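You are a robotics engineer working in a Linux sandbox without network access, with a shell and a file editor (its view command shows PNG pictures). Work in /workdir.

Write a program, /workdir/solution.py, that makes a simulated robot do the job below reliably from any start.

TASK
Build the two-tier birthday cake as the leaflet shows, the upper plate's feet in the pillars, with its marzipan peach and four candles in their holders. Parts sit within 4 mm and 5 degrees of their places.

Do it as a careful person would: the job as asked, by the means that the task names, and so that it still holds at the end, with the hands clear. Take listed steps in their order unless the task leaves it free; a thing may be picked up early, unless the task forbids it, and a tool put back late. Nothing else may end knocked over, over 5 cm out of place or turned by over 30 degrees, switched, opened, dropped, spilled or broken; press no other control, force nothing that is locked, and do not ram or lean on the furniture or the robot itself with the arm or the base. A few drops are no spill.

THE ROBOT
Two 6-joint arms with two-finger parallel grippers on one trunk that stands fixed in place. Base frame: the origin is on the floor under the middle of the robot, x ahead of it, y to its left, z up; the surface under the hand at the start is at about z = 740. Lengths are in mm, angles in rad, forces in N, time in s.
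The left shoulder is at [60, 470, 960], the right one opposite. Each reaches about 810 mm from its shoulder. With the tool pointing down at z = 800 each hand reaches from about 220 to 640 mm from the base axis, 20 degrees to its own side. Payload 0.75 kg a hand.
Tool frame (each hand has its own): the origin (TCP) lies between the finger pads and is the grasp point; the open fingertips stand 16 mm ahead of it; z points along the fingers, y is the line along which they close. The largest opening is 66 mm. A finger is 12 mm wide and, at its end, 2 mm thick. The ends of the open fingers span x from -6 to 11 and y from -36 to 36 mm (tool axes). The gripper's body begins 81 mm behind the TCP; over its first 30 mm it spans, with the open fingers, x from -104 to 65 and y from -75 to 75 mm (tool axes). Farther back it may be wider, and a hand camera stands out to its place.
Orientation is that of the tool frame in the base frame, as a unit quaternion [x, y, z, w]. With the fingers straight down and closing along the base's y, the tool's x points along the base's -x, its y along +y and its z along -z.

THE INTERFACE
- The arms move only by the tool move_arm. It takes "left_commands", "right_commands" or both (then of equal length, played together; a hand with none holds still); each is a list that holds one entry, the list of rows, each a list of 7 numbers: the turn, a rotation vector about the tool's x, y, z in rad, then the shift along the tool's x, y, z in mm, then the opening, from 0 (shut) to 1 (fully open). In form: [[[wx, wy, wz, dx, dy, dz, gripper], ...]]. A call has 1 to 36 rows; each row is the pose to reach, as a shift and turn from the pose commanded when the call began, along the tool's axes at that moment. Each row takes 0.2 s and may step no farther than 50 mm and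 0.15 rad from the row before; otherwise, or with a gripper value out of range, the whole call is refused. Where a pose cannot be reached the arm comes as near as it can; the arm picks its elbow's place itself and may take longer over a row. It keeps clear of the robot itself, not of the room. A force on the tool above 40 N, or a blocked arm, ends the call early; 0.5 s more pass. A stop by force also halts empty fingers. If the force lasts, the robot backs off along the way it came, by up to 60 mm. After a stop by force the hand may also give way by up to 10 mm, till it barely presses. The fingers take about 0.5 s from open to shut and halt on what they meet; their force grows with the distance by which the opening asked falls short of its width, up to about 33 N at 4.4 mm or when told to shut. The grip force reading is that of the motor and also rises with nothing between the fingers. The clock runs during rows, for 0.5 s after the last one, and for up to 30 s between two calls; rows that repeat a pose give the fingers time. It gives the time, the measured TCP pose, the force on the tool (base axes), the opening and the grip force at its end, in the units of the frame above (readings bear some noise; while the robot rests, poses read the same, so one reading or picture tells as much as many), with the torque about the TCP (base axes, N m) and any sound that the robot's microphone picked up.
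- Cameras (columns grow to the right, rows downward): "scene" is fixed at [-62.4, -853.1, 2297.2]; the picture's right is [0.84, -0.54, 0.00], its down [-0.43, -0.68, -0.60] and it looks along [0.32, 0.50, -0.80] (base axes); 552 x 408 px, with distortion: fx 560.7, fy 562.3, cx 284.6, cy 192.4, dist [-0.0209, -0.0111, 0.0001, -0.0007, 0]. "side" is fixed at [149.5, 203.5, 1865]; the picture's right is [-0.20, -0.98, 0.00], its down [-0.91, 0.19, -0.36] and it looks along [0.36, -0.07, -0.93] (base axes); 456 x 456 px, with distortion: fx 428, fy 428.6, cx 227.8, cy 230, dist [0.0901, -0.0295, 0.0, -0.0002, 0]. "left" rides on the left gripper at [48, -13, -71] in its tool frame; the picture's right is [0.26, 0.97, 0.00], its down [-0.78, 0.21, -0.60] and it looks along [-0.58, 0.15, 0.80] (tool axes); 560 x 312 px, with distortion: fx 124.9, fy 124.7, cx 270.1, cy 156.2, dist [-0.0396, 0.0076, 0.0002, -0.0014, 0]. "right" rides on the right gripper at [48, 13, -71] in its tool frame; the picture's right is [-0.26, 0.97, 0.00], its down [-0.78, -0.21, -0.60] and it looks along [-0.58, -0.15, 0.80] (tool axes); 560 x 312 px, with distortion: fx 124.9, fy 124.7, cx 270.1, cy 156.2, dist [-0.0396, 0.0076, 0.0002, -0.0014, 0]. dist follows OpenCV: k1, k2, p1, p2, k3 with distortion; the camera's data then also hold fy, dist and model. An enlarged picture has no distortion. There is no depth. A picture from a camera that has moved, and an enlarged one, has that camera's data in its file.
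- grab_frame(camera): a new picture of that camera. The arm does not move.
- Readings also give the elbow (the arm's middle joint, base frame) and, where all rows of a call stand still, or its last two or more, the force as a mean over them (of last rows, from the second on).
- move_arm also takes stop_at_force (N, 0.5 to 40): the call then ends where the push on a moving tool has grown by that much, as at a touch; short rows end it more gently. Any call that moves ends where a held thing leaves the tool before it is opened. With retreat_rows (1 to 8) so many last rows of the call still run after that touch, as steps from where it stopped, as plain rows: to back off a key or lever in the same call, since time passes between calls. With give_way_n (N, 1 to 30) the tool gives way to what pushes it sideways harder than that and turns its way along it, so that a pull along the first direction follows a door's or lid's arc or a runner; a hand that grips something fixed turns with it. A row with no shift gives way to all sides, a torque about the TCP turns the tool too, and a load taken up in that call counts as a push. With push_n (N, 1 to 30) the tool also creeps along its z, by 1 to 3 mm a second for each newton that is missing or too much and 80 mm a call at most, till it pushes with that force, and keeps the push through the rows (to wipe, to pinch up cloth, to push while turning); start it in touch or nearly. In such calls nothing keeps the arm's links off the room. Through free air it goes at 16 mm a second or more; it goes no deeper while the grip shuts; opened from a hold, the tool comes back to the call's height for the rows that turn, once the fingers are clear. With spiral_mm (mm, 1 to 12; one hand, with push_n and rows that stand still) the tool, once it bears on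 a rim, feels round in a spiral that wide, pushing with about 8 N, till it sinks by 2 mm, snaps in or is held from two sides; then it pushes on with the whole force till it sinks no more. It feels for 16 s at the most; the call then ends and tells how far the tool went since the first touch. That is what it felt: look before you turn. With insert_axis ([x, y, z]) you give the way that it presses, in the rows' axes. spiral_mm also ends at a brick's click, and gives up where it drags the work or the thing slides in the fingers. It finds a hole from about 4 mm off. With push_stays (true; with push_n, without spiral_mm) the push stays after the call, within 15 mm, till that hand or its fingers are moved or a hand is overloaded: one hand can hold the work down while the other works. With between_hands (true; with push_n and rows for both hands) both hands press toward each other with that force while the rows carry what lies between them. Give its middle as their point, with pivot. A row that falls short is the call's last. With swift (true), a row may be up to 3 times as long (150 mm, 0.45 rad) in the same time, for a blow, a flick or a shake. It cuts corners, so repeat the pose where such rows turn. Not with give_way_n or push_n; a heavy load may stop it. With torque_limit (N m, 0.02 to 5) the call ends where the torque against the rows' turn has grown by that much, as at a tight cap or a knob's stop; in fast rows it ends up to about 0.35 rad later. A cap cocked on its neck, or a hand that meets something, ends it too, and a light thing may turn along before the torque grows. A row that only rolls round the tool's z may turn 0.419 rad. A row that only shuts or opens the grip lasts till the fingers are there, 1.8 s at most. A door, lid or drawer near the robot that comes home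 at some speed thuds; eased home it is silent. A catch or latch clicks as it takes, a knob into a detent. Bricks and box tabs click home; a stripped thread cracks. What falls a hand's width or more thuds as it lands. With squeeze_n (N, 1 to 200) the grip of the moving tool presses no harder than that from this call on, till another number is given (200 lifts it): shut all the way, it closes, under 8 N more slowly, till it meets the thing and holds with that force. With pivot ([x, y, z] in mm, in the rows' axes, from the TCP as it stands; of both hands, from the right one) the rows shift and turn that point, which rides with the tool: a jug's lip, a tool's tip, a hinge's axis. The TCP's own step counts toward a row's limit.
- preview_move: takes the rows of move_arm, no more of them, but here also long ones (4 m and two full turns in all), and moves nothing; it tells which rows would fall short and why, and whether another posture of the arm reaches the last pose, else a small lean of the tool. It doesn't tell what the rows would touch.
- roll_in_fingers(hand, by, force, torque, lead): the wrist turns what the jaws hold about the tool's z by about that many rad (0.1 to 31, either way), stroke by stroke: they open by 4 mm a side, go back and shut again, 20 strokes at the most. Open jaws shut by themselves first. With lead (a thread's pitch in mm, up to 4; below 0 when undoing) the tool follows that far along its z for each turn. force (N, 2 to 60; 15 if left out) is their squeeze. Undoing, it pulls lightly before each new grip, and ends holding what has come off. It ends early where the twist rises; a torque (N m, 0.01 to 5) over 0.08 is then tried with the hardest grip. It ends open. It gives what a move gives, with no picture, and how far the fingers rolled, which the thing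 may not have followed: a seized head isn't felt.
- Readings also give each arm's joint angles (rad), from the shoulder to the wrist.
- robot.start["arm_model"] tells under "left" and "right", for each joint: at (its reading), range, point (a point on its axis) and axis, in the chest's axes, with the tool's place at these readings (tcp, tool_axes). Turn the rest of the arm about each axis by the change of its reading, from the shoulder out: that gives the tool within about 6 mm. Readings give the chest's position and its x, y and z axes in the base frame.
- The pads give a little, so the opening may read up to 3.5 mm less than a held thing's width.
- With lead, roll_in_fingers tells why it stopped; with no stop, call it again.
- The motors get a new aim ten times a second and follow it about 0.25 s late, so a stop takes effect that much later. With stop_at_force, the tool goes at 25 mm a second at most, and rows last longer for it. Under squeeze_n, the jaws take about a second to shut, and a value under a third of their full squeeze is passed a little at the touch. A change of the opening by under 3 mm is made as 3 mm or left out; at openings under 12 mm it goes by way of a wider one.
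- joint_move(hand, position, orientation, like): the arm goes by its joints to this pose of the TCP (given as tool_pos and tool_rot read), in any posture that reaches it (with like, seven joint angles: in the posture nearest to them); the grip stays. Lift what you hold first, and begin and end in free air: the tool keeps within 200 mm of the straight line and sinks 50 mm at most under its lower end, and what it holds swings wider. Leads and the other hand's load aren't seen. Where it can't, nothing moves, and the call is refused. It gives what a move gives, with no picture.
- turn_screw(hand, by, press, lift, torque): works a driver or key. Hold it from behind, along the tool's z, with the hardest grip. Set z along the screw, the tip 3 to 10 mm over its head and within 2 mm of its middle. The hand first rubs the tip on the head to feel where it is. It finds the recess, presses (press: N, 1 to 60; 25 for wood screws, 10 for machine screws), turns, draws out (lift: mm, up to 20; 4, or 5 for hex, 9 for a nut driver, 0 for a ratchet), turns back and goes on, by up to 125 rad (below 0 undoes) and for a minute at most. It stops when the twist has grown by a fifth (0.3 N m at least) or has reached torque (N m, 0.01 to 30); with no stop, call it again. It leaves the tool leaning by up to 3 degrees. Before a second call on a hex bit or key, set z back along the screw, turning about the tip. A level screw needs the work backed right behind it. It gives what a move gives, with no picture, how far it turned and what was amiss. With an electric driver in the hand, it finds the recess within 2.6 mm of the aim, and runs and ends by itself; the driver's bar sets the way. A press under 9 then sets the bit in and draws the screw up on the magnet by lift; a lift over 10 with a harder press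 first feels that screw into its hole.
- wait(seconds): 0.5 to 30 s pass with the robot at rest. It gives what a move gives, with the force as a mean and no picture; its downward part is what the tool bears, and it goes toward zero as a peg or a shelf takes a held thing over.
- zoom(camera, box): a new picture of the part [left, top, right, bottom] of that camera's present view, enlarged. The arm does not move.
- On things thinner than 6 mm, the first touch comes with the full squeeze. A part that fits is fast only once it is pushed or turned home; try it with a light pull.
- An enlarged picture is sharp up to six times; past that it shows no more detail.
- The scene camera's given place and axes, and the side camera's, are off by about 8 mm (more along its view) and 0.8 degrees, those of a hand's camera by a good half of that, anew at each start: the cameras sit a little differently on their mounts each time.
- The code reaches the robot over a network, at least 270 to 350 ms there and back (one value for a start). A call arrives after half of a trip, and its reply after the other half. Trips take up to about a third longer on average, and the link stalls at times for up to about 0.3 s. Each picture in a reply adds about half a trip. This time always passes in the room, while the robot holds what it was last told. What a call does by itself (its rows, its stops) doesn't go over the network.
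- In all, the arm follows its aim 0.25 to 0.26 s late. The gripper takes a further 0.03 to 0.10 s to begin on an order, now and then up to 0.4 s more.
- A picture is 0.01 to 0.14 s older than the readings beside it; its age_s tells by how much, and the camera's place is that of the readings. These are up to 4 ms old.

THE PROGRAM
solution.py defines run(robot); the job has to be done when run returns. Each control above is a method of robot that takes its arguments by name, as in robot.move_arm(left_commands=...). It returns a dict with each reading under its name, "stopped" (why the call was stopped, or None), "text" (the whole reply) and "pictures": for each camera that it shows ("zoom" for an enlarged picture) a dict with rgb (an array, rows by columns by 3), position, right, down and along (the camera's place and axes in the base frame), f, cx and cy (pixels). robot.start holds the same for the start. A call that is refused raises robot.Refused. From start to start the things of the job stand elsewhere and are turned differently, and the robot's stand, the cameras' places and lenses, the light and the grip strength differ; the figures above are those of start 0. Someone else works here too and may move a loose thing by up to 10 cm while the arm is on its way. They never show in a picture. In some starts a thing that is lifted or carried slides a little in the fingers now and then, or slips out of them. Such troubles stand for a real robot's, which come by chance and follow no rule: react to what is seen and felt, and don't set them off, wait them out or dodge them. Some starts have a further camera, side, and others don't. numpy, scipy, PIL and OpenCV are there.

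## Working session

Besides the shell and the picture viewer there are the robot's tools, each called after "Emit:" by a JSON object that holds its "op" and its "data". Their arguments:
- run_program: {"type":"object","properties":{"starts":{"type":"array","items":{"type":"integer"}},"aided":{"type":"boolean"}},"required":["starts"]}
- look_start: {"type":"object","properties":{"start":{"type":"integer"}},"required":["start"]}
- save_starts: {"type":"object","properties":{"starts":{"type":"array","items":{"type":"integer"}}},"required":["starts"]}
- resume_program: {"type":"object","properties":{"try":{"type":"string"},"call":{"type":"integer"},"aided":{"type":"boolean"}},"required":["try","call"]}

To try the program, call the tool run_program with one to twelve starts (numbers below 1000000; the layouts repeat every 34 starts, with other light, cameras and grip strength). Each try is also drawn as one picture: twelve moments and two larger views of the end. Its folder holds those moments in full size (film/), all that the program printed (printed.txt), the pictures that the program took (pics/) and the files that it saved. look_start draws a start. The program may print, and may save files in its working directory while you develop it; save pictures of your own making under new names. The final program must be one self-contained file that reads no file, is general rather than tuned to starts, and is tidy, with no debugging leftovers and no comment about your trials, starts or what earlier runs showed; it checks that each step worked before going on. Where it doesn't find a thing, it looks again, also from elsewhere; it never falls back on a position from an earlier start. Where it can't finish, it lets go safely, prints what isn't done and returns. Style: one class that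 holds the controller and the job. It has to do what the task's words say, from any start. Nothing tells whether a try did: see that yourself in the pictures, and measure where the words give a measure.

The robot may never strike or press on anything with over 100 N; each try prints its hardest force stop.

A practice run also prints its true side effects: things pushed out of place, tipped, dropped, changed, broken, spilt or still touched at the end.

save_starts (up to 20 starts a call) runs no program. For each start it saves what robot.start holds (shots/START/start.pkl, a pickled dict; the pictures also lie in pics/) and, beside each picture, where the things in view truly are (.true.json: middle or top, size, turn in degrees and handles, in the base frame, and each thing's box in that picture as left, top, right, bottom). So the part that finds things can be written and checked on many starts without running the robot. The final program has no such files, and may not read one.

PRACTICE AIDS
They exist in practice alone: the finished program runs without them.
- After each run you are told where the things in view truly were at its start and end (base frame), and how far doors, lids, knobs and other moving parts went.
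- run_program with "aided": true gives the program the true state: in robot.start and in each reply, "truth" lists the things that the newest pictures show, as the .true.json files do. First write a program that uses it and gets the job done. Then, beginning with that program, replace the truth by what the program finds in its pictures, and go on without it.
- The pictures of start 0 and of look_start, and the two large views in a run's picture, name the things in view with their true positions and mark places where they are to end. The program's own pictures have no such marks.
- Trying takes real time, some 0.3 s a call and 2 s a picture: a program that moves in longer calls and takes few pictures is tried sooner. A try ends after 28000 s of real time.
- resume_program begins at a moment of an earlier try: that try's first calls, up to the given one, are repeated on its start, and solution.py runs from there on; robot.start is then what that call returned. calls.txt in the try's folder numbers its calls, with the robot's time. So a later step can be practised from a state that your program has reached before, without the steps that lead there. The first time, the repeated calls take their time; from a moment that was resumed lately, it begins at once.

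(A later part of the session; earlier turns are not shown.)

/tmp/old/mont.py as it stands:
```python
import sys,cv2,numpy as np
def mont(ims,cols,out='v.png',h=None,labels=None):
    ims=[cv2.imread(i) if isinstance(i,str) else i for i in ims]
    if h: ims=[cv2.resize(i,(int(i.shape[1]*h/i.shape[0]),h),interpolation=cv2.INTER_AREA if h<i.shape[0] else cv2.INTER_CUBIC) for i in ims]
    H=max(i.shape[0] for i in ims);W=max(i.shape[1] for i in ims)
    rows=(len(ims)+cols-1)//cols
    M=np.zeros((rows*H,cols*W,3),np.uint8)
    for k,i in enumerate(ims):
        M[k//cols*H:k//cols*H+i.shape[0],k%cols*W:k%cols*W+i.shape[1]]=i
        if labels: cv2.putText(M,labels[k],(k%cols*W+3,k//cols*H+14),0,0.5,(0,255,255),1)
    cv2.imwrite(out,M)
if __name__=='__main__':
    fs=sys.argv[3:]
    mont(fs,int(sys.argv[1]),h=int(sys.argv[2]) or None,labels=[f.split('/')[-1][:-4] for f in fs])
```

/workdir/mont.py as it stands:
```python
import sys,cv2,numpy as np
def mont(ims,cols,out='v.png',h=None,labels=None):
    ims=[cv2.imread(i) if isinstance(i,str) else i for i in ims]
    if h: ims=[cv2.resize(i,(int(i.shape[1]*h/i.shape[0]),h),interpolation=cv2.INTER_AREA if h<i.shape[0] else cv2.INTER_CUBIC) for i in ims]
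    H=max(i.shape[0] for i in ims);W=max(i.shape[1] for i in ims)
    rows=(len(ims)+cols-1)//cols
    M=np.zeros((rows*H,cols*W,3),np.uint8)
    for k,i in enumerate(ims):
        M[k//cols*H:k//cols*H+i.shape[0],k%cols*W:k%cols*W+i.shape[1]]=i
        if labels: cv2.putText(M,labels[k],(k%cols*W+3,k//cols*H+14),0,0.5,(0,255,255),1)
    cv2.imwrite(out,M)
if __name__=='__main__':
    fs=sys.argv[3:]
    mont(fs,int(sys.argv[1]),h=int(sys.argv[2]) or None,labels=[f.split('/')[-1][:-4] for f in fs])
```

View /workdir/v.png

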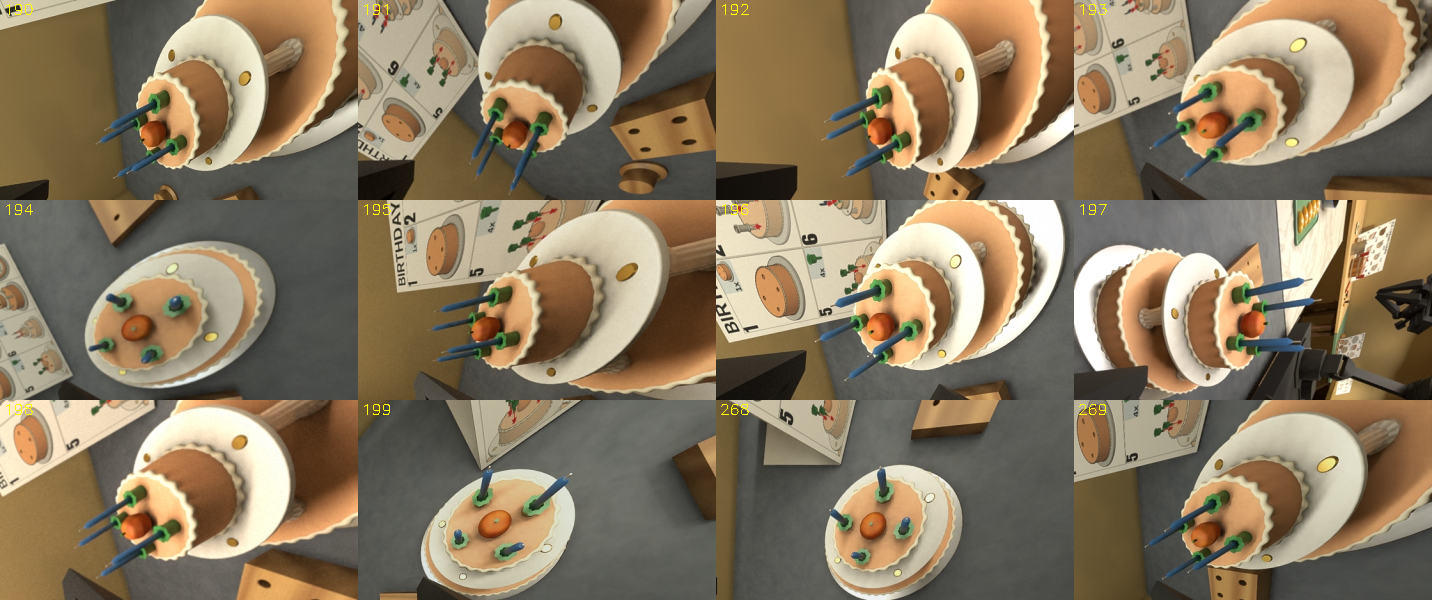

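Emit:
{"op": "run_program", "data": {"starts": [270,271,272,273,274,275,276,277,278,279]}}

```text
start 270: the program ran to its end; ended at 1658 s after 1352 calls; force stops 0; side effects: none; picture: runs/070_start270/film.png
truly, at the start (base frame, mm): cake pillar middle [450.0, 356.0, 803.0], turned -78.0 degrees; cake pillar middle [461.0, 307.0, 803.0], turned -78.0 degrees; cake pillar middle [499.0, 367.0, 803.0], turned -78.0 degrees; cake pillar middle [510.0, 318.0, 803.0], turned -78.0 degrees; small cake middle [634.0, 491.0, 804.0], turned -86.0 degrees; candle holder middle [367.0, 226.0, 748.0], turned -160.0 degrees; birthday candle middle [487.0, -61.0, 776.0], turned -95.0 degrees; candle holder middle [409.0, -292.0, 748.0], turned 75.0 degrees; birthday candle middle [483.0, -106.0, 776.0], turned -95.0 degrees; candle holder middle [612.0, -117.0, 748.0], turned -105.0 degrees; birthday candle middle [480.0, -151.0, 776.0], turned -95.0 degrees; candle holder middle [548.0, -251.0, 748.0], turned 12.0 degrees; birthday candle middle [476.0, -196.0, 776.0], turned -95.0 degrees; marzipan peach middle [550.0, -118.0, 749.0], turned 104.0 degrees; candle block middle [455.0, -147.0, 753.0], turned -95.0 degrees; pillar block middle [480.0, 337.0, 760.0], turned -78.0 degrees
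truly, at the end (base frame, mm): cake pillar middle [571.0, 173.0, 815.0], turned -45.0 degrees; cake pillar middle [487.0, 88.0, 815.0], turned -88.0 degrees; cake pillar middle [572.0, 88.0, 815.0], turned -61.0 degrees; cake pillar middle [486.0, 172.0, 815.0], turned -86.0 degrees; small cake middle [530.0, 130.0, 891.0], turned -90.0 degrees; candle holder middle [561.0, 131.0, 917.0], turned -21.0 degrees; birthday candle middle [561.0, 131.0, 952.0], turned -166.0 degrees; candle holder middle [530.0, 99.0, 917.0], turned 163.0 degrees; birthday candle middle [531.0, 99.0, 952.0], turned -61.0 degrees; candle holder middle [499.0, 130.0, 917.0], turned 144.0 degrees; birthday candle middle [529.0, 161.0, 952.0], turned -161.0 degrees; candle holder middle [530.0, 161.0, 917.0], turned -20.0 degrees; birthday candle middle [499.0, 131.0, 952.0], turned -143.0 degrees; marzipan peach middle [530.0, 130.0, 923.0], turned 53.0 degrees; pillar block middle [479.0, 337.0, 760.0], turned -78.0 degrees; candle block middle [455.0, -148.0, 753.0], turned -95.0 degrees
Setback: the plate is not where it should be.
The cake is built.

start 271: the program ran to its end; ended at 1691 s after 1249 calls; force stops 0; side effects: none; picture: runs/070_start271/film.png
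truly, at the start (base frame, mm): cake pillar middle [564.0, 239.0, 803.0], turned -57.0 degrees; cake pillar middle [591.0, 197.0, 803.0], turned -57.0 degrees; cake pillar middle [606.0, 266.0, 803.0], turned -57.0 degrees; cake pillar middle [633.0, 224.0, 803.0], turned -57.0 degrees; small cake middle [481.0, 415.0, 804.0], turned -110.0 degrees; candle holder middle [435.0, -431.0, 748.0], turned 110.0 degrees; birthday candle middle [524.0, -181.0, 776.0], turned -92.0 degrees; candle holder middle [574.0, -147.0, 748.0], turned -156.0 degrees; birthday candle middle [522.0, -226.0, 776.0], turned -92.0 degrees; candle holder middle [388.0, -282.0, 748.0], turned -76.0 degrees; birthday candle middle [521.0, -271.0, 776.0], turned -92.0 degrees; candle holder middle [596.0, -201.0, 748.0], turned 19.0 degrees; birthday candle middle [519.0, -316.0, 776.0], turned -92.0 degrees; marzipan peach middle [315.0, -213.0, 749.0], turned 0.0 degrees; large cake middle [529.0, 30.0, 781.0], turned -90.0 degrees; pillar block middle [598.0, 232.0, 760.0], turned -57.0 degrees
truly, at the end (base frame, mm): cake pillar middle [487.0, -13.0, 815.0], turned 176.0 degrees; cake pillar middle [571.0, -13.0, 815.0], turned -137.0 degrees; cake pillar middle [571.0, 72.0, 815.0], turned -61.0 degrees; cake pillar middle [486.0, 72.0, 815.0], turned -72.0 degrees; small cake middle [529.0, 29.0, 891.0], turned -180.0 degrees; candle holder middle [561.0, 29.0, 917.0], turned 157.0 degrees; birthday candle middle [561.0, 29.0, 951.0], turned -60.0 degrees; candle holder middle [498.0, 28.0, 917.0], turned 127.0 degrees; birthday candle middle [528.0, -2.0, 951.0], turned -68.0 degrees; candle holder middle [529.0, -2.0, 917.0], turned 143.0 degrees; birthday candle middle [530.0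, 60.0, 951.0], turned -51.0 degrees; candle holder middle [529.0, 60.0, 917.0], turned -47.0 degrees; birthday candle middle [497.0, 28.0, 951.0], turned 180.0 degrees; marzipan peach middle [529.0, 28.0, 922.0], turned -63.0 degrees; wooden riser middle [483.0, 416.0, 763.0], turned -110.0 degrees; candle block middle [495.0, -268.0, 753.0], turned -92.0 degrees
The cake is built.

start 272: the program ran to its end; ended at 1978 s after 1467 calls; force stops 0; side effects: none; picture: runs/070_start272/film.png
truly, at the start (base frame, mm): cake pillar middle [474.0, 350.0, 803.0], turned -91.0 degrees; cake pillar middle [473.0, 300.0, 803.0], turned -91.0 degrees; cake pillar middle [524.0, 349.0, 803.0], turned -91.0 degrees; cake pillar middle [523.0, 299.0, 803.0], turned -91.0 degrees; small cake middle [703.0, 450.0, 804.0], turned -64.0 degrees; candle holder middle [516.0, -359.0, 748.0], turned 93.0 degrees; birthday candle middle [523.0, -86.0, 776.0], turned -85.0 degrees; candle holder middle [598.0, -310.0, 748.0], turned -40.0 degrees; birthday candle middle [527.0, -131.0, 776.0], turned -85.0 degrees; candle holder middle [440.0, -15.0, 748.0], turned 86.0 degrees; birthday candle middle [531.0, -176.0, 776.0], turned -85.0 degrees; candle holder middle [658.0, -225.0, 748.0], turned 80.0 degrees; birthday candle middle [535.0, -220.0, 776.0], turned -85.0 degrees; marzipan peach middle [377.0, -230.0, 749.0], turned 159.0 degrees; candle block middle [506.0, -175.0, 753.0], turned -85.0 degrees; pillar block middle [499.0, 324.0, 760.0], turned -91.0 degrees
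truly, at the end (base frame, mm): cake pillar middle [621.0, 123.0, 815.0], turned -49.0 degrees; cake pillar middle [536.0, 123.0, 815.0], turned -71.0 degrees; cake pillar middle [622.0, 38.0, 815.0], turned -56.0 degrees; cake pillar middle [537.0, 38.0, 815.0], turned -78.0 degrees; small cake middle [579.0, 80.0, 891.0], turned -89.0 degrees; candle holder middle [580.0, 49.0, 917.0], turned 146.0 degrees; birthday candle middle [580.0, 49.0, 951.0], turned -73.0 degrees; candle holder middle [610.0, 81.0, 917.0], turned -3.0 degrees; birthday candle middle [610.0, 80.0, 951.0], turned -39.0 degrees; candle holder middle [579.0, 111.0, 917.0], turned 142.0 degrees; birthday candle middle [579.0, 111.0, 951.0], turned -51.0 degrees; candle holder middle [548.0, 80.0, 917.0], turned 65.0 degrees; birthday candle middle [547.0, 80.0, 951.0], turned -3.0 degrees; marzipan peach middle [579.0, 80.0, 923.0], turned -124.0 degrees; pillar block middle [497.0, 324.0, 760.0], turned -90.0 degrees; candle block middle [506.0, -175.0, 753.0], turned -85.0 degrees
Setback: the holder does not lie as it did.
The cake is built.

start 273: the program ran to its end; ended at 1712 s after 1333 calls; force stops 0; side effects: none; picture: runs/070_start273/film.png
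truly, at the start (base frame, mm): cake pillar middle [415.0, 265.0, 803.0], turned -91.0 degrees; cake pillar middle [415.0, 215.0, 803.0], turned -91.0 degrees; cake pillar middle [465.0, 264.0, 803.0], turned -91.0 degrees; cake pillar middle [465.0, 214.0, 803.0], turned -91.0 degrees; small cake middle [473.0, 388.0, 804.0], turned -83.0 degrees; candle holder middle [556.0, -305.0, 748.0], turned 139.0 degrees; birthday candle middle [509.0, -163.0, 776.0], turned -90.0 degrees; candle holder middle [396.0, -166.0, 748.0], turned 23.0 degrees; birthday candle middle [509.0, -208.0, 776.0], turned -90.0 degrees; candle holder middle [536.0, -131.0, 748.0], turned 68.0 degrees; birthday candle middle [509.0, -253.0, 776.0], turned -90.0 degrees; candle holder middle [550.0, -177.0, 748.0], turned 1.0 degrees; birthday candle middle [509.0, -298.0, 776.0], turned -90.0 degrees; marzipan peach middle [418.0, -196.0, 755.0], turned -115.0 degrees; pillar block middle [440.0, 239.0, 760.0], turned -91.0 degrees; large cake middle [529.0, 30.0, 781.0], turned -90.0 degrees
truly, at the end (base frame, mm): cake pillar middle [487.0, -12.0, 815.0], turned 150.0 degrees; cake pillar middle [571.0, -12.0, 815.0], turned 179.0 degrees; cake pillar middle [486.0, 72.0, 815.0], turned -83.0 degrees; cake pillar middle [572.0, 72.0, 815.0], turned 166.0 degrees; small cake middle [529.0, 30.0, 891.0], turned -180.0 degrees; candle holder middle [530.0, -1.0, 917.0], turned 144.0 degrees; birthday candle middle [561.0, 30.0, 952.0], turned -61.0 degrees; candle holder middle [561.0, 30.0, 917.0], turned 27.0 degrees; birthday candle middle [530.0, -1.0, 952.0], turned -68.0 degrees; candle holder middle [498.0, 29.0, 917.0], turned 72.0 degrees; birthday candle middle [529.0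, 61.0, 952.0], turned -49.0 degrees; candle holder middle [529.0, 61.0, 917.0], turned -7.0 degrees; birthday candle middle [498.0, 29.0, 952.0], turned -174.0 degrees; marzipan peach middle [529.0, 30.0, 923.0], turned 140.0 degrees; wooden riser middle [474.0, 388.0, 763.0], turned -83.0 degrees; pillar block middle [439.0, 242.0, 760.0], turned -91.0 degrees
The cake is built.

start 274: the program ran to its end; ended at 1695 s after 1289 calls; force stops 0; side effects: none; picture: runs/070_start274/film.png
truly, at the start (base frame, mm): cake pillar middle [388.0, 261.0, 803.0], turned -101.0 degrees; cake pillar middle [378.0, 212.0, 803.0], turned -101.0 degrees; cake pillar middle [437.0, 252.0, 803.0], turned -101.0 degrees; cake pillar middle [427.0, 203.0, 803.0], turned -101.0 degrees; small cake middle [485.0, 409.0, 804.0], turned -117.0 degrees; candle holder middle [346.0, -391.0, 748.0], turned -38.0 degrees; birthday candle middle [383.0, -165.0, 776.0], turned -77.0 degrees; candle holder middle [584.0, -203.0, 748.0], turned 17.0 degrees; birthday candle middle [394.0, -209.0, 776.0], turned -77.0 degrees; candle holder middle [559.0, -368.0, 748.0], turned 78.0 degrees; birthday candle middle [404.0, -253.0, 776.0], turned -77.0 degrees; candle holder middle [515.0, -431.0, 748.0], turned 157.0 degrees; birthday candle middle [414.0, -297.0, 776.0], turned -77.0 degrees; marzipan peach middle [482.0, -502.0, 749.0], turned 24.0 degrees; pillar block middle [407.0, 232.0, 760.0], turned -101.0 degrees; large cake middle [529.0, 30.0, 781.0], turned -90.0 degrees
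truly, at the end (base frame, mm): cake pillar middle [571.0, -13.0, 815.0], turned -69.0 degrees; cake pillar middle [486.0, 72.0, 815.0], turned -71.0 degrees; cake pillar middle [571.0, 72.0, 815.0], turned -107.0 degrees; cake pillar middle [486.0, -13.0, 815.0], turned -73.0 degrees; small cake middle [529.0, 29.0, 891.0], turned -90.0 degrees; candle holder middle [560.0, 28.0, 917.0], turned 23.0 degrees; birthday candle middle [497.0, 28.0, 952.0], turned -173.0 degrees; candle holder middle [497.0, 28.0, 917.0], turned 73.0 degrees; birthday candle middle [560.0, 28.0, 952.0], turned -102.0 degrees; candle holder middle [528.0, 59.0, 917.0], turned -27.0 degrees; birthday candle middle [529.0, -2.0, 952.0], turned -111.0 degrees; candle holder middle [529.0, -2.0, 917.0], turned 179.0 degrees; birthday candle middle [527.0, 60.0, 952.0], turned -162.0 degrees; marzipan peach middle [529.0, 29.0, 923.0], turned -85.0 degrees; wooden riser middle [487.0, 408.0, 763.0], turned -117.0 degrees; candle block middle [379.0, -255.0, 753.0], turned -77.0 degrees
The cake is built.

start 275: the program ran to its end; ended at 1727 s after 1298 calls; force stops 0; side effects: none; picture: runs/070_start275/film.png
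truly, at the start (base frame, mm): cake pillar middle [460.0, 267.0, 803.0], turned -96.0 degrees; cake pillar middle [455.0, 218.0, 803.0], turned -96.0 degrees; cake pillar middle [510.0, 262.0, 803.0], turned -96.0 degrees; cake pillar middle [504.0, 212.0, 803.0], turned -96.0 degrees; small cake middle [665.0, 276.0, 804.0], turned -70.0 degrees; candle holder middle [546.0, -238.0, 747.0], turned 81.0 degrees; birthday candle middle [509.0, -162.0, 776.0], turned -90.0 degrees; candle holder middle [605.0, -262.0, 748.0], turned -36.0 degrees; birthday candle middle [509.0, -207.0, 776.0], turned -90.0 degrees; candle holder middle [393.0, -233.0, 748.0], turned 175.0 degrees; birthday candle middle [509.0, -252.0, 776.0], turned -90.0 degrees; candle holder middle [418.0, -156.0, 747.0], turned -169.0 degrees; birthday candle middle [509.0, -297.0, 776.0], turned -90.0 degrees; marzipan peach middle [417.0, -236.0, 749.0], turned -163.0 degrees; candle block middle [484.0, -250.0, 753.0], turned -90.0 degrees; large cake middle [529.0, 30.0, 781.0], turned -90.0 degrees
truly, at the end (base frame, mm): cake pillar middle [571.0, 72.0, 815.0], turned -58.0 degrees; cake pillar middle [486.0, -13.0, 815.0], turned -70.0 degrees; cake pillar middle [571.0, -13.0, 815.0], turned -17.0 degrees; cake pillar middle [486.0, 72.0, 815.0], turned -101.0 degrees; small cake middle [528.0, 29.0, 891.0], turned -90.0 degrees; candle holder middle [497.0, 29.0, 917.0], turned 96.0 degrees; birthday candle middle [560.0, 29.0, 952.0], turned -63.0 degrees; candle holder middle [528.0, -1.0, 917.0], turned 163.0 degrees; birthday candle middle [528.0, -2.0, 952.0], turned -73.0 degrees; candle holder middle [528.0, 59.0, 917.0], turned 106.0 degrees; birthday candle middle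 [528.0, 59.0, 952.0], turned -49.0 degrees; candle holder middle [559.0, 29.0, 917.0], turned -30.0 degrees; birthday candle middle [497.0, 29.0, 952.0], turned -179.0 degrees; marzipan peach middle [528.0, 29.0, 923.0], turned -164.0 degrees; candle block middle [483.0, -250.0, 753.0], turned -90.0 degrees; pillar block middle [481.0, 241.0, 760.0], turned -96.0 degrees
Setback: the holder does not lie as it did.
The cake is built.

start 276: the program ran to its end; ended at 1739 s after 1362 calls; force stops 0; side effects: none; picture: runs/070_start276/film.png
truly, at the start (base frame, mm): cake pillar middle [430.0, 341.0, 803.0], turned -124.0 degrees; cake pillar middle [402.0, 299.0, 803.0], turned -124.0 degrees; cake pillar middle [471.0, 313.0, 803.0], turned -124.0 degrees; cake pillar middle [443.0, 271.0, 803.0], turned -124.0 degrees; small cake middle [662.0, 294.0, 804.0], turned -87.0 degrees; candle holder middle [533.0, -289.0, 748.0], turned -74.0 degrees; birthday candle middle [456.0, -90.0, 776.0], turned -75.0 degrees; candle holder middle [424.0, -282.0, 748.0], turned -177.0 degrees; birthday candle middle [468.0, -134.0, 776.0], turned -75.0 degrees; candle holder middle [569.0, -339.0, 748.0], turned -137.0 degrees; birthday candle middle [480.0, -177.0, 776.0], turned -75.0 degrees; candle holder middle [398.0, -329.0, 748.0], turned -15.0 degrees; birthday candle middle [491.0, -221.0, 776.0], turned -75.0 degrees; marzipan peach middle [536.0, -387.0, 749.0], turned -35.0 degrees; candle block middle [455.0, -181.0, 753.0], turned -75.0 degrees; large cake middle [529.0, 80.0, 781.0], turned -90.0 degrees
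truly, at the end (base frame, mm): cake pillar middle [486.0, 122.0, 815.0], turned -90.0 degrees; cake pillar middle [571.0, 37.0, 815.0], turned 139.0 degrees; cake pillar middle [487.0, 37.0, 815.0], turned 88.0 degrees; cake pillar middle [571.0, 122.0, 815.0], turned -89.0 degrees; small cake middle [529.0, 78.0, 891.0], turned -90.0 degrees; candle holder middle [499.0, 78.0, 917.0], turned 27.0 degrees; birthday candle middle [560.0, 79.0, 952.0], turned -11.0 degrees; candle holder middle [530.0, 110.0, 917.0], turned 58.0 degrees; birthday candle middle [530.0, 47.0, 952.0], turned -53.0 degrees; candle holder middle [530.0, 47.0, 917.0], turned 178.0 degrees; birthday candle middle [530.0, 109.0, 952.0], turned -46.0 degrees; candle holder middle [561.0, 79.0, 917.0], turned -4.0 degrees; birthday candle middle [499.0, 77.0, 952.0], turned -51.0 degrees; marzipan peach middle [529.0, 78.0, 923.0], turned -134.0 degrees; pillar block middle [437.0, 307.0, 760.0], turned -124.0 degrees; candle block middle [454.0, -182.0, 753.0], turned -75.0 degrees
The cake is built.

start 277: the program ran to its end; ended at 1811 s after 1409 calls; force stops 0; side effects: none; picture: runs/070_start277/film.png
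truly, at the start (base frame, mm): cake pillar middle [505.0, 402.0, 803.0], turned -105.0 degrees; cake pillar middle [492.0, 353.0, 803.0], turned -105.0 degrees; cake pillar middle [554.0, 389.0, 803.0], turned -105.0 degrees; cake pillar middle [541.0, 341.0, 803.0], turned -105.0 degrees; small cake middle [491.0, 524.0, 804.0], turned -92.0 degrees; candle holder middle [421.0, -250.0, 748.0], turned -75.0 degrees; birthday candle middle [526.0, -7.0, 776.0], turned -69.0 degrees; candle holder middle [372.0, 204.0, 748.0], turned 39.0 degrees; birthday candle middle [542.0, -49.0, 776.0], turned -69.0 degrees; candle holder middle [367.0, -118.0, 748.0], turned 66.0 degrees; birthday candle middle [557.0, -91.0, 776.0], turned -69.0 degrees; candle holder middle [442.0, 15.0, 755.0], turned -134.0 degrees; birthday candle middle [573.0, -133.0, 776.0], turned -69.0 degrees; marzipan peach middle [367.0, 152.0, 749.0], turned 12.0 degrees; candle block middle [533.0, -97.0, 753.0], turned -69.0 degrees; pillar block middle [523.0, 371.0, 760.0], turned -105.0 degrees
truly, at the end (base frame, mm): cake pillar middle [487.0, 138.0, 815.0], turned -91.0 degrees; cake pillar middle [572.0, 138.0, 815.0], turned -87.0 degrees; cake pillar middle [487.0, 223.0, 815.0], turned -99.0 degrees; cake pillar middle [572.0, 223.0, 815.0], turned -92.0 degrees; small cake middle [531.0, 180.0, 891.0], turned -90.0 degrees; candle holder middle [531.0, 211.0, 917.0], turned -31.0 degrees; birthday candle middle [562.0, 180.0, 952.0], turned -147.0 degrees; candle holder middle [562.0, 180.0, 917.0], turned -37.0 degrees; birthday candle middle [531.0, 149.0, 952.0], turned -120.0 degrees; candle holder middle [531.0, 149.0, 917.0], turned 168.0 degrees; birthday candle middle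 [532.0, 211.0, 952.0], turned -126.0 degrees; candle holder middle [499.0, 180.0, 917.0], turned 102.0 degrees; birthday candle middle [499.0, 180.0, 952.0], turned 144.0 degrees; marzipan peach middle [531.0, 181.0, 923.0], turned 83.0 degrees; pillar block middle [522.0, 373.0, 760.0], turned -104.0 degrees; wooden riser middle [493.0, 523.0, 763.0], turned -91.0 degrees
The cake is built.

start 278: the program ran to its end; ended at 1703 s after 1299 calls; force stops 0; side effects: none; picture: runs/070_start278/film.png
truly, at the start (base frame, mm): cake pillar middle [462.0, 284.0, 803.0], turned -111.0 degrees; cake pillar middle [444.0, 237.0, 803.0], turned -111.0 degrees; cake pillar middle [509.0, 266.0, 803.0], turned -111.0 degrees; cake pillar middle [491.0, 220.0, 803.0], turned -111.0 degrees; small cake middle [705.0, 378.0, 804.0], turned -67.0 degrees; candle holder middle [490.0, -173.0, 747.0], turned 15.0 degrees; birthday candle middle [590.0, -139.0, 776.0], turned -94.0 degrees; candle holder middle [542.0, -416.0, 748.0], turned 127.0 degrees; birthday candle middle [587.0, -184.0, 776.0], turned -94.0 degrees; candle holder middle [638.0, -321.0, 748.0], turned 166.0 degrees; birthday candle middle [584.0, -229.0, 776.0], turned -94.0 degrees; candle holder middle [435.0, -336.0, 748.0], turned 173.0 degrees; birthday candle middle [582.0, -274.0, 776.0], turned -94.0 degrees; marzipan peach middle [497.0, -58.0, 754.0], turned -67.0 degrees; peach wedge middle [523.0, -755.0, 751.0], turned 0.0 degrees; peach wedge middle [523.0, -810.0, 751.0], turned 4.0 degrees
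truly, at the end (base frame, mm): cake pillar middle [536.0, 73.0, 815.0], turned -97.0 degrees; cake pillar middle [621.0, -12.0, 815.0], turned -113.0 degrees; cake pillar middle [536.0, -12.0, 815.0], turned 126.0 degrees; cake pillar middle [621.0, 73.0, 815.0], turned -165.0 degrees; small cake middle [579.0, 30.0, 891.0], turned -90.0 degrees; candle holder middle [579.0, 61.0, 917.0], turned -143.0 degrees; birthday candle middle [610.0, 30.0, 952.0], turned -47.0 degrees; candle holder middle [610.0, 31.0, 917.0], turned 42.0 degrees; birthday candle middle [580.0, -1.0, 952.0], turned -86.0 degrees; candle holder middle [549.0, 30.0, 917.0], turned 145.0 degrees; birthday candle middle [579.0, 61.0, 952.0], turned -74.0 degrees; candle holder middle [580.0, 0.0, 917.0], turned 174.0 degrees; birthday candle middle [549.0, 30.0, 952.0], turned -57.0 degrees; marzipan peach middle [579.0, 31.0, 923.0], turned -151.0 degrees; pillar block middle [476.0, 252.0, 760.0], turned -110.0 degrees; candle block middle [559.0, -225.0, 753.0], turned -94.0 degrees
The cake is built.

start 279: the program ran to its end; ended at 1681 s after 1297 calls; force stops 0; side effects: none; picture: runs/070_start279/film.png
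truly, at the start (base frame, mm): cake pillar middle [520.0, 250.0, 803.0], turned -88.0 degrees; cake pillar middle [521.0, 200.0, 803.0], turned -88.0 degrees; cake pillar middle [570.0, 252.0, 803.0], turned -88.0 degrees; cake pillar middle [571.0, 202.0, 803.0], turned -88.0 degrees; small cake middle [629.0, 400.0, 804.0], turned -128.0 degrees; candle holder middle [434.0, -16.0, 748.0], turned 12.0 degrees; birthday candle middle [625.0, -156.0, 776.0], turned -106.0 degrees; candle holder middle [404.0, -103.0, 748.0], turned -66.0 degrees; birthday candle middle [612.0, -199.0, 776.0], turned -106.0 degrees; candle holder middle [559.0, -119.0, 763.0], turned -50.0 degrees; birthday candle middle [599.0, -242.0, 776.0], turned -106.0 degrees; candle holder middle [575.0, -428.0, 748.0], turned 132.0 degrees; birthday candle middle [587.0, -286.0, 776.0], turned -106.0 degrees; marzipan peach middle [468.0, -389.0, 749.0], turned 12.0 degrees; pillar block middle [546.0, 226.0, 760.0], turned -88.0 degrees; candle block middle [576.0, -233.0, 753.0], turned -106.0 degrees
truly, at the end (base frame, mm): cake pillar middle [622.0, 73.0, 815.0], turned -56.0 degrees; cake pillar middle [537.0, -13.0, 815.0], turned -62.0 degrees; cake pillar middle [621.0, -12.0, 815.0], turned -37.0 degrees; cake pillar middle [537.0, 72.0, 815.0], turned -99.0 degrees; small cake middle [580.0, 30.0, 891.0], turned -180.0 degrees; candle holder middle [581.0, -1.0, 917.0], turned 146.0 degrees; birthday candle middle [548.0, 30.0, 952.0], turned -139.0 degrees; candle holder middle [611.0, 30.0, 917.0], turned -10.0 degrees; birthday candle middle [612.0, 30.0, 952.0], turned -48.0 degrees; candle holder middle [548.0, 30.0, 917.0], turned -90.0 degrees; birthday candle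 middle [581.0, -1.0, 952.0], turned -86.0 degrees; candle holder middle [580.0, 61.0, 917.0], turned 40.0 degrees; birthday candle middle [581.0, 61.0, 952.0], turned -74.0 degrees; marzipan peach middle [580.0, 30.0, 923.0], turned -24.0 degrees; pillar block middle [545.0, 227.0, 760.0], turned -89.0 degrees; wooden riser middle [630.0, 399.0, 763.0], turned -128.0 degrees
The cake is built.
```

```bash
cd /workdir; cmp solution.py final_068.py && cmp solution.py runs/070_start279/solution.py && echo "solution.py is the tested file"; grep -H Setback runs/06[89]_start*/printed.txt runs/070_start*/printed.txt | sed 's/runs\///; s/\/printed.txt//'; cat runs/06[89]_start*/printed.txt runs/070_start*/printed.txt | grep -c "The cake is built"; python3 - <<'E'
import glob,cv2
from mont import mont
ims=[];lab=[]
for k in range(270,280):
    f=sorted(glob.glob(f'runs/070_start{k}/pics/*.png'),key=lambda p:int(p.split('/')[-1].split('_')[0]))
    ims.append(cv2.imread(f[-1]));lab.append(f'{k}')
mont(ims,4,h=200,labels=lab)
E
```

```text
solution.py is the tested file
068_start179:Setback: the holder does not lie as it did.
068_start181:Setback: the holder does not go into its seat.
068_start186:Setback: the left arm has no free way.
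068_start188:Setback: the pillar does not lie as it did.
068_start188:Setback: the holder does not lie as it did.
069_start191:Setback: the holder does not lie as it did.
069_start195:Setback: the pillar does not go into its seat.
070_start270:Setback: the plate is not where it should be.
070_start272:Setback: the holder does not lie as it did.
070_start275:Setback: the holder does not lie as it did.
34
```

View /workdir/v.png

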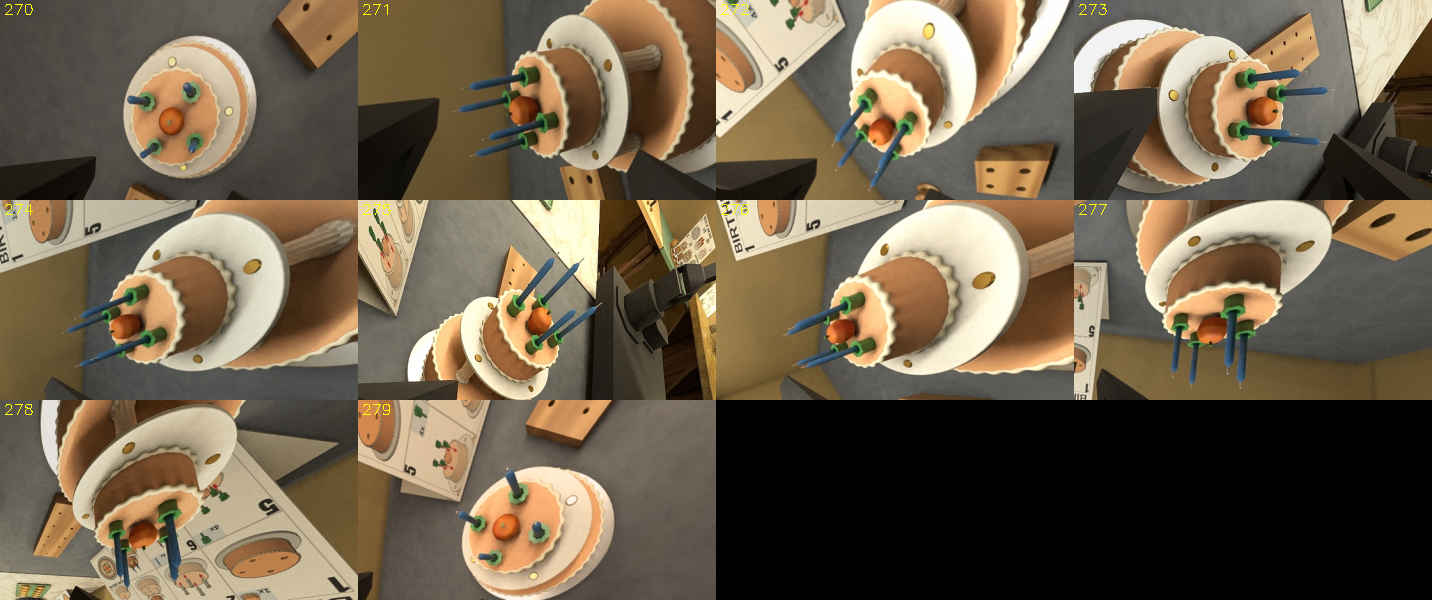

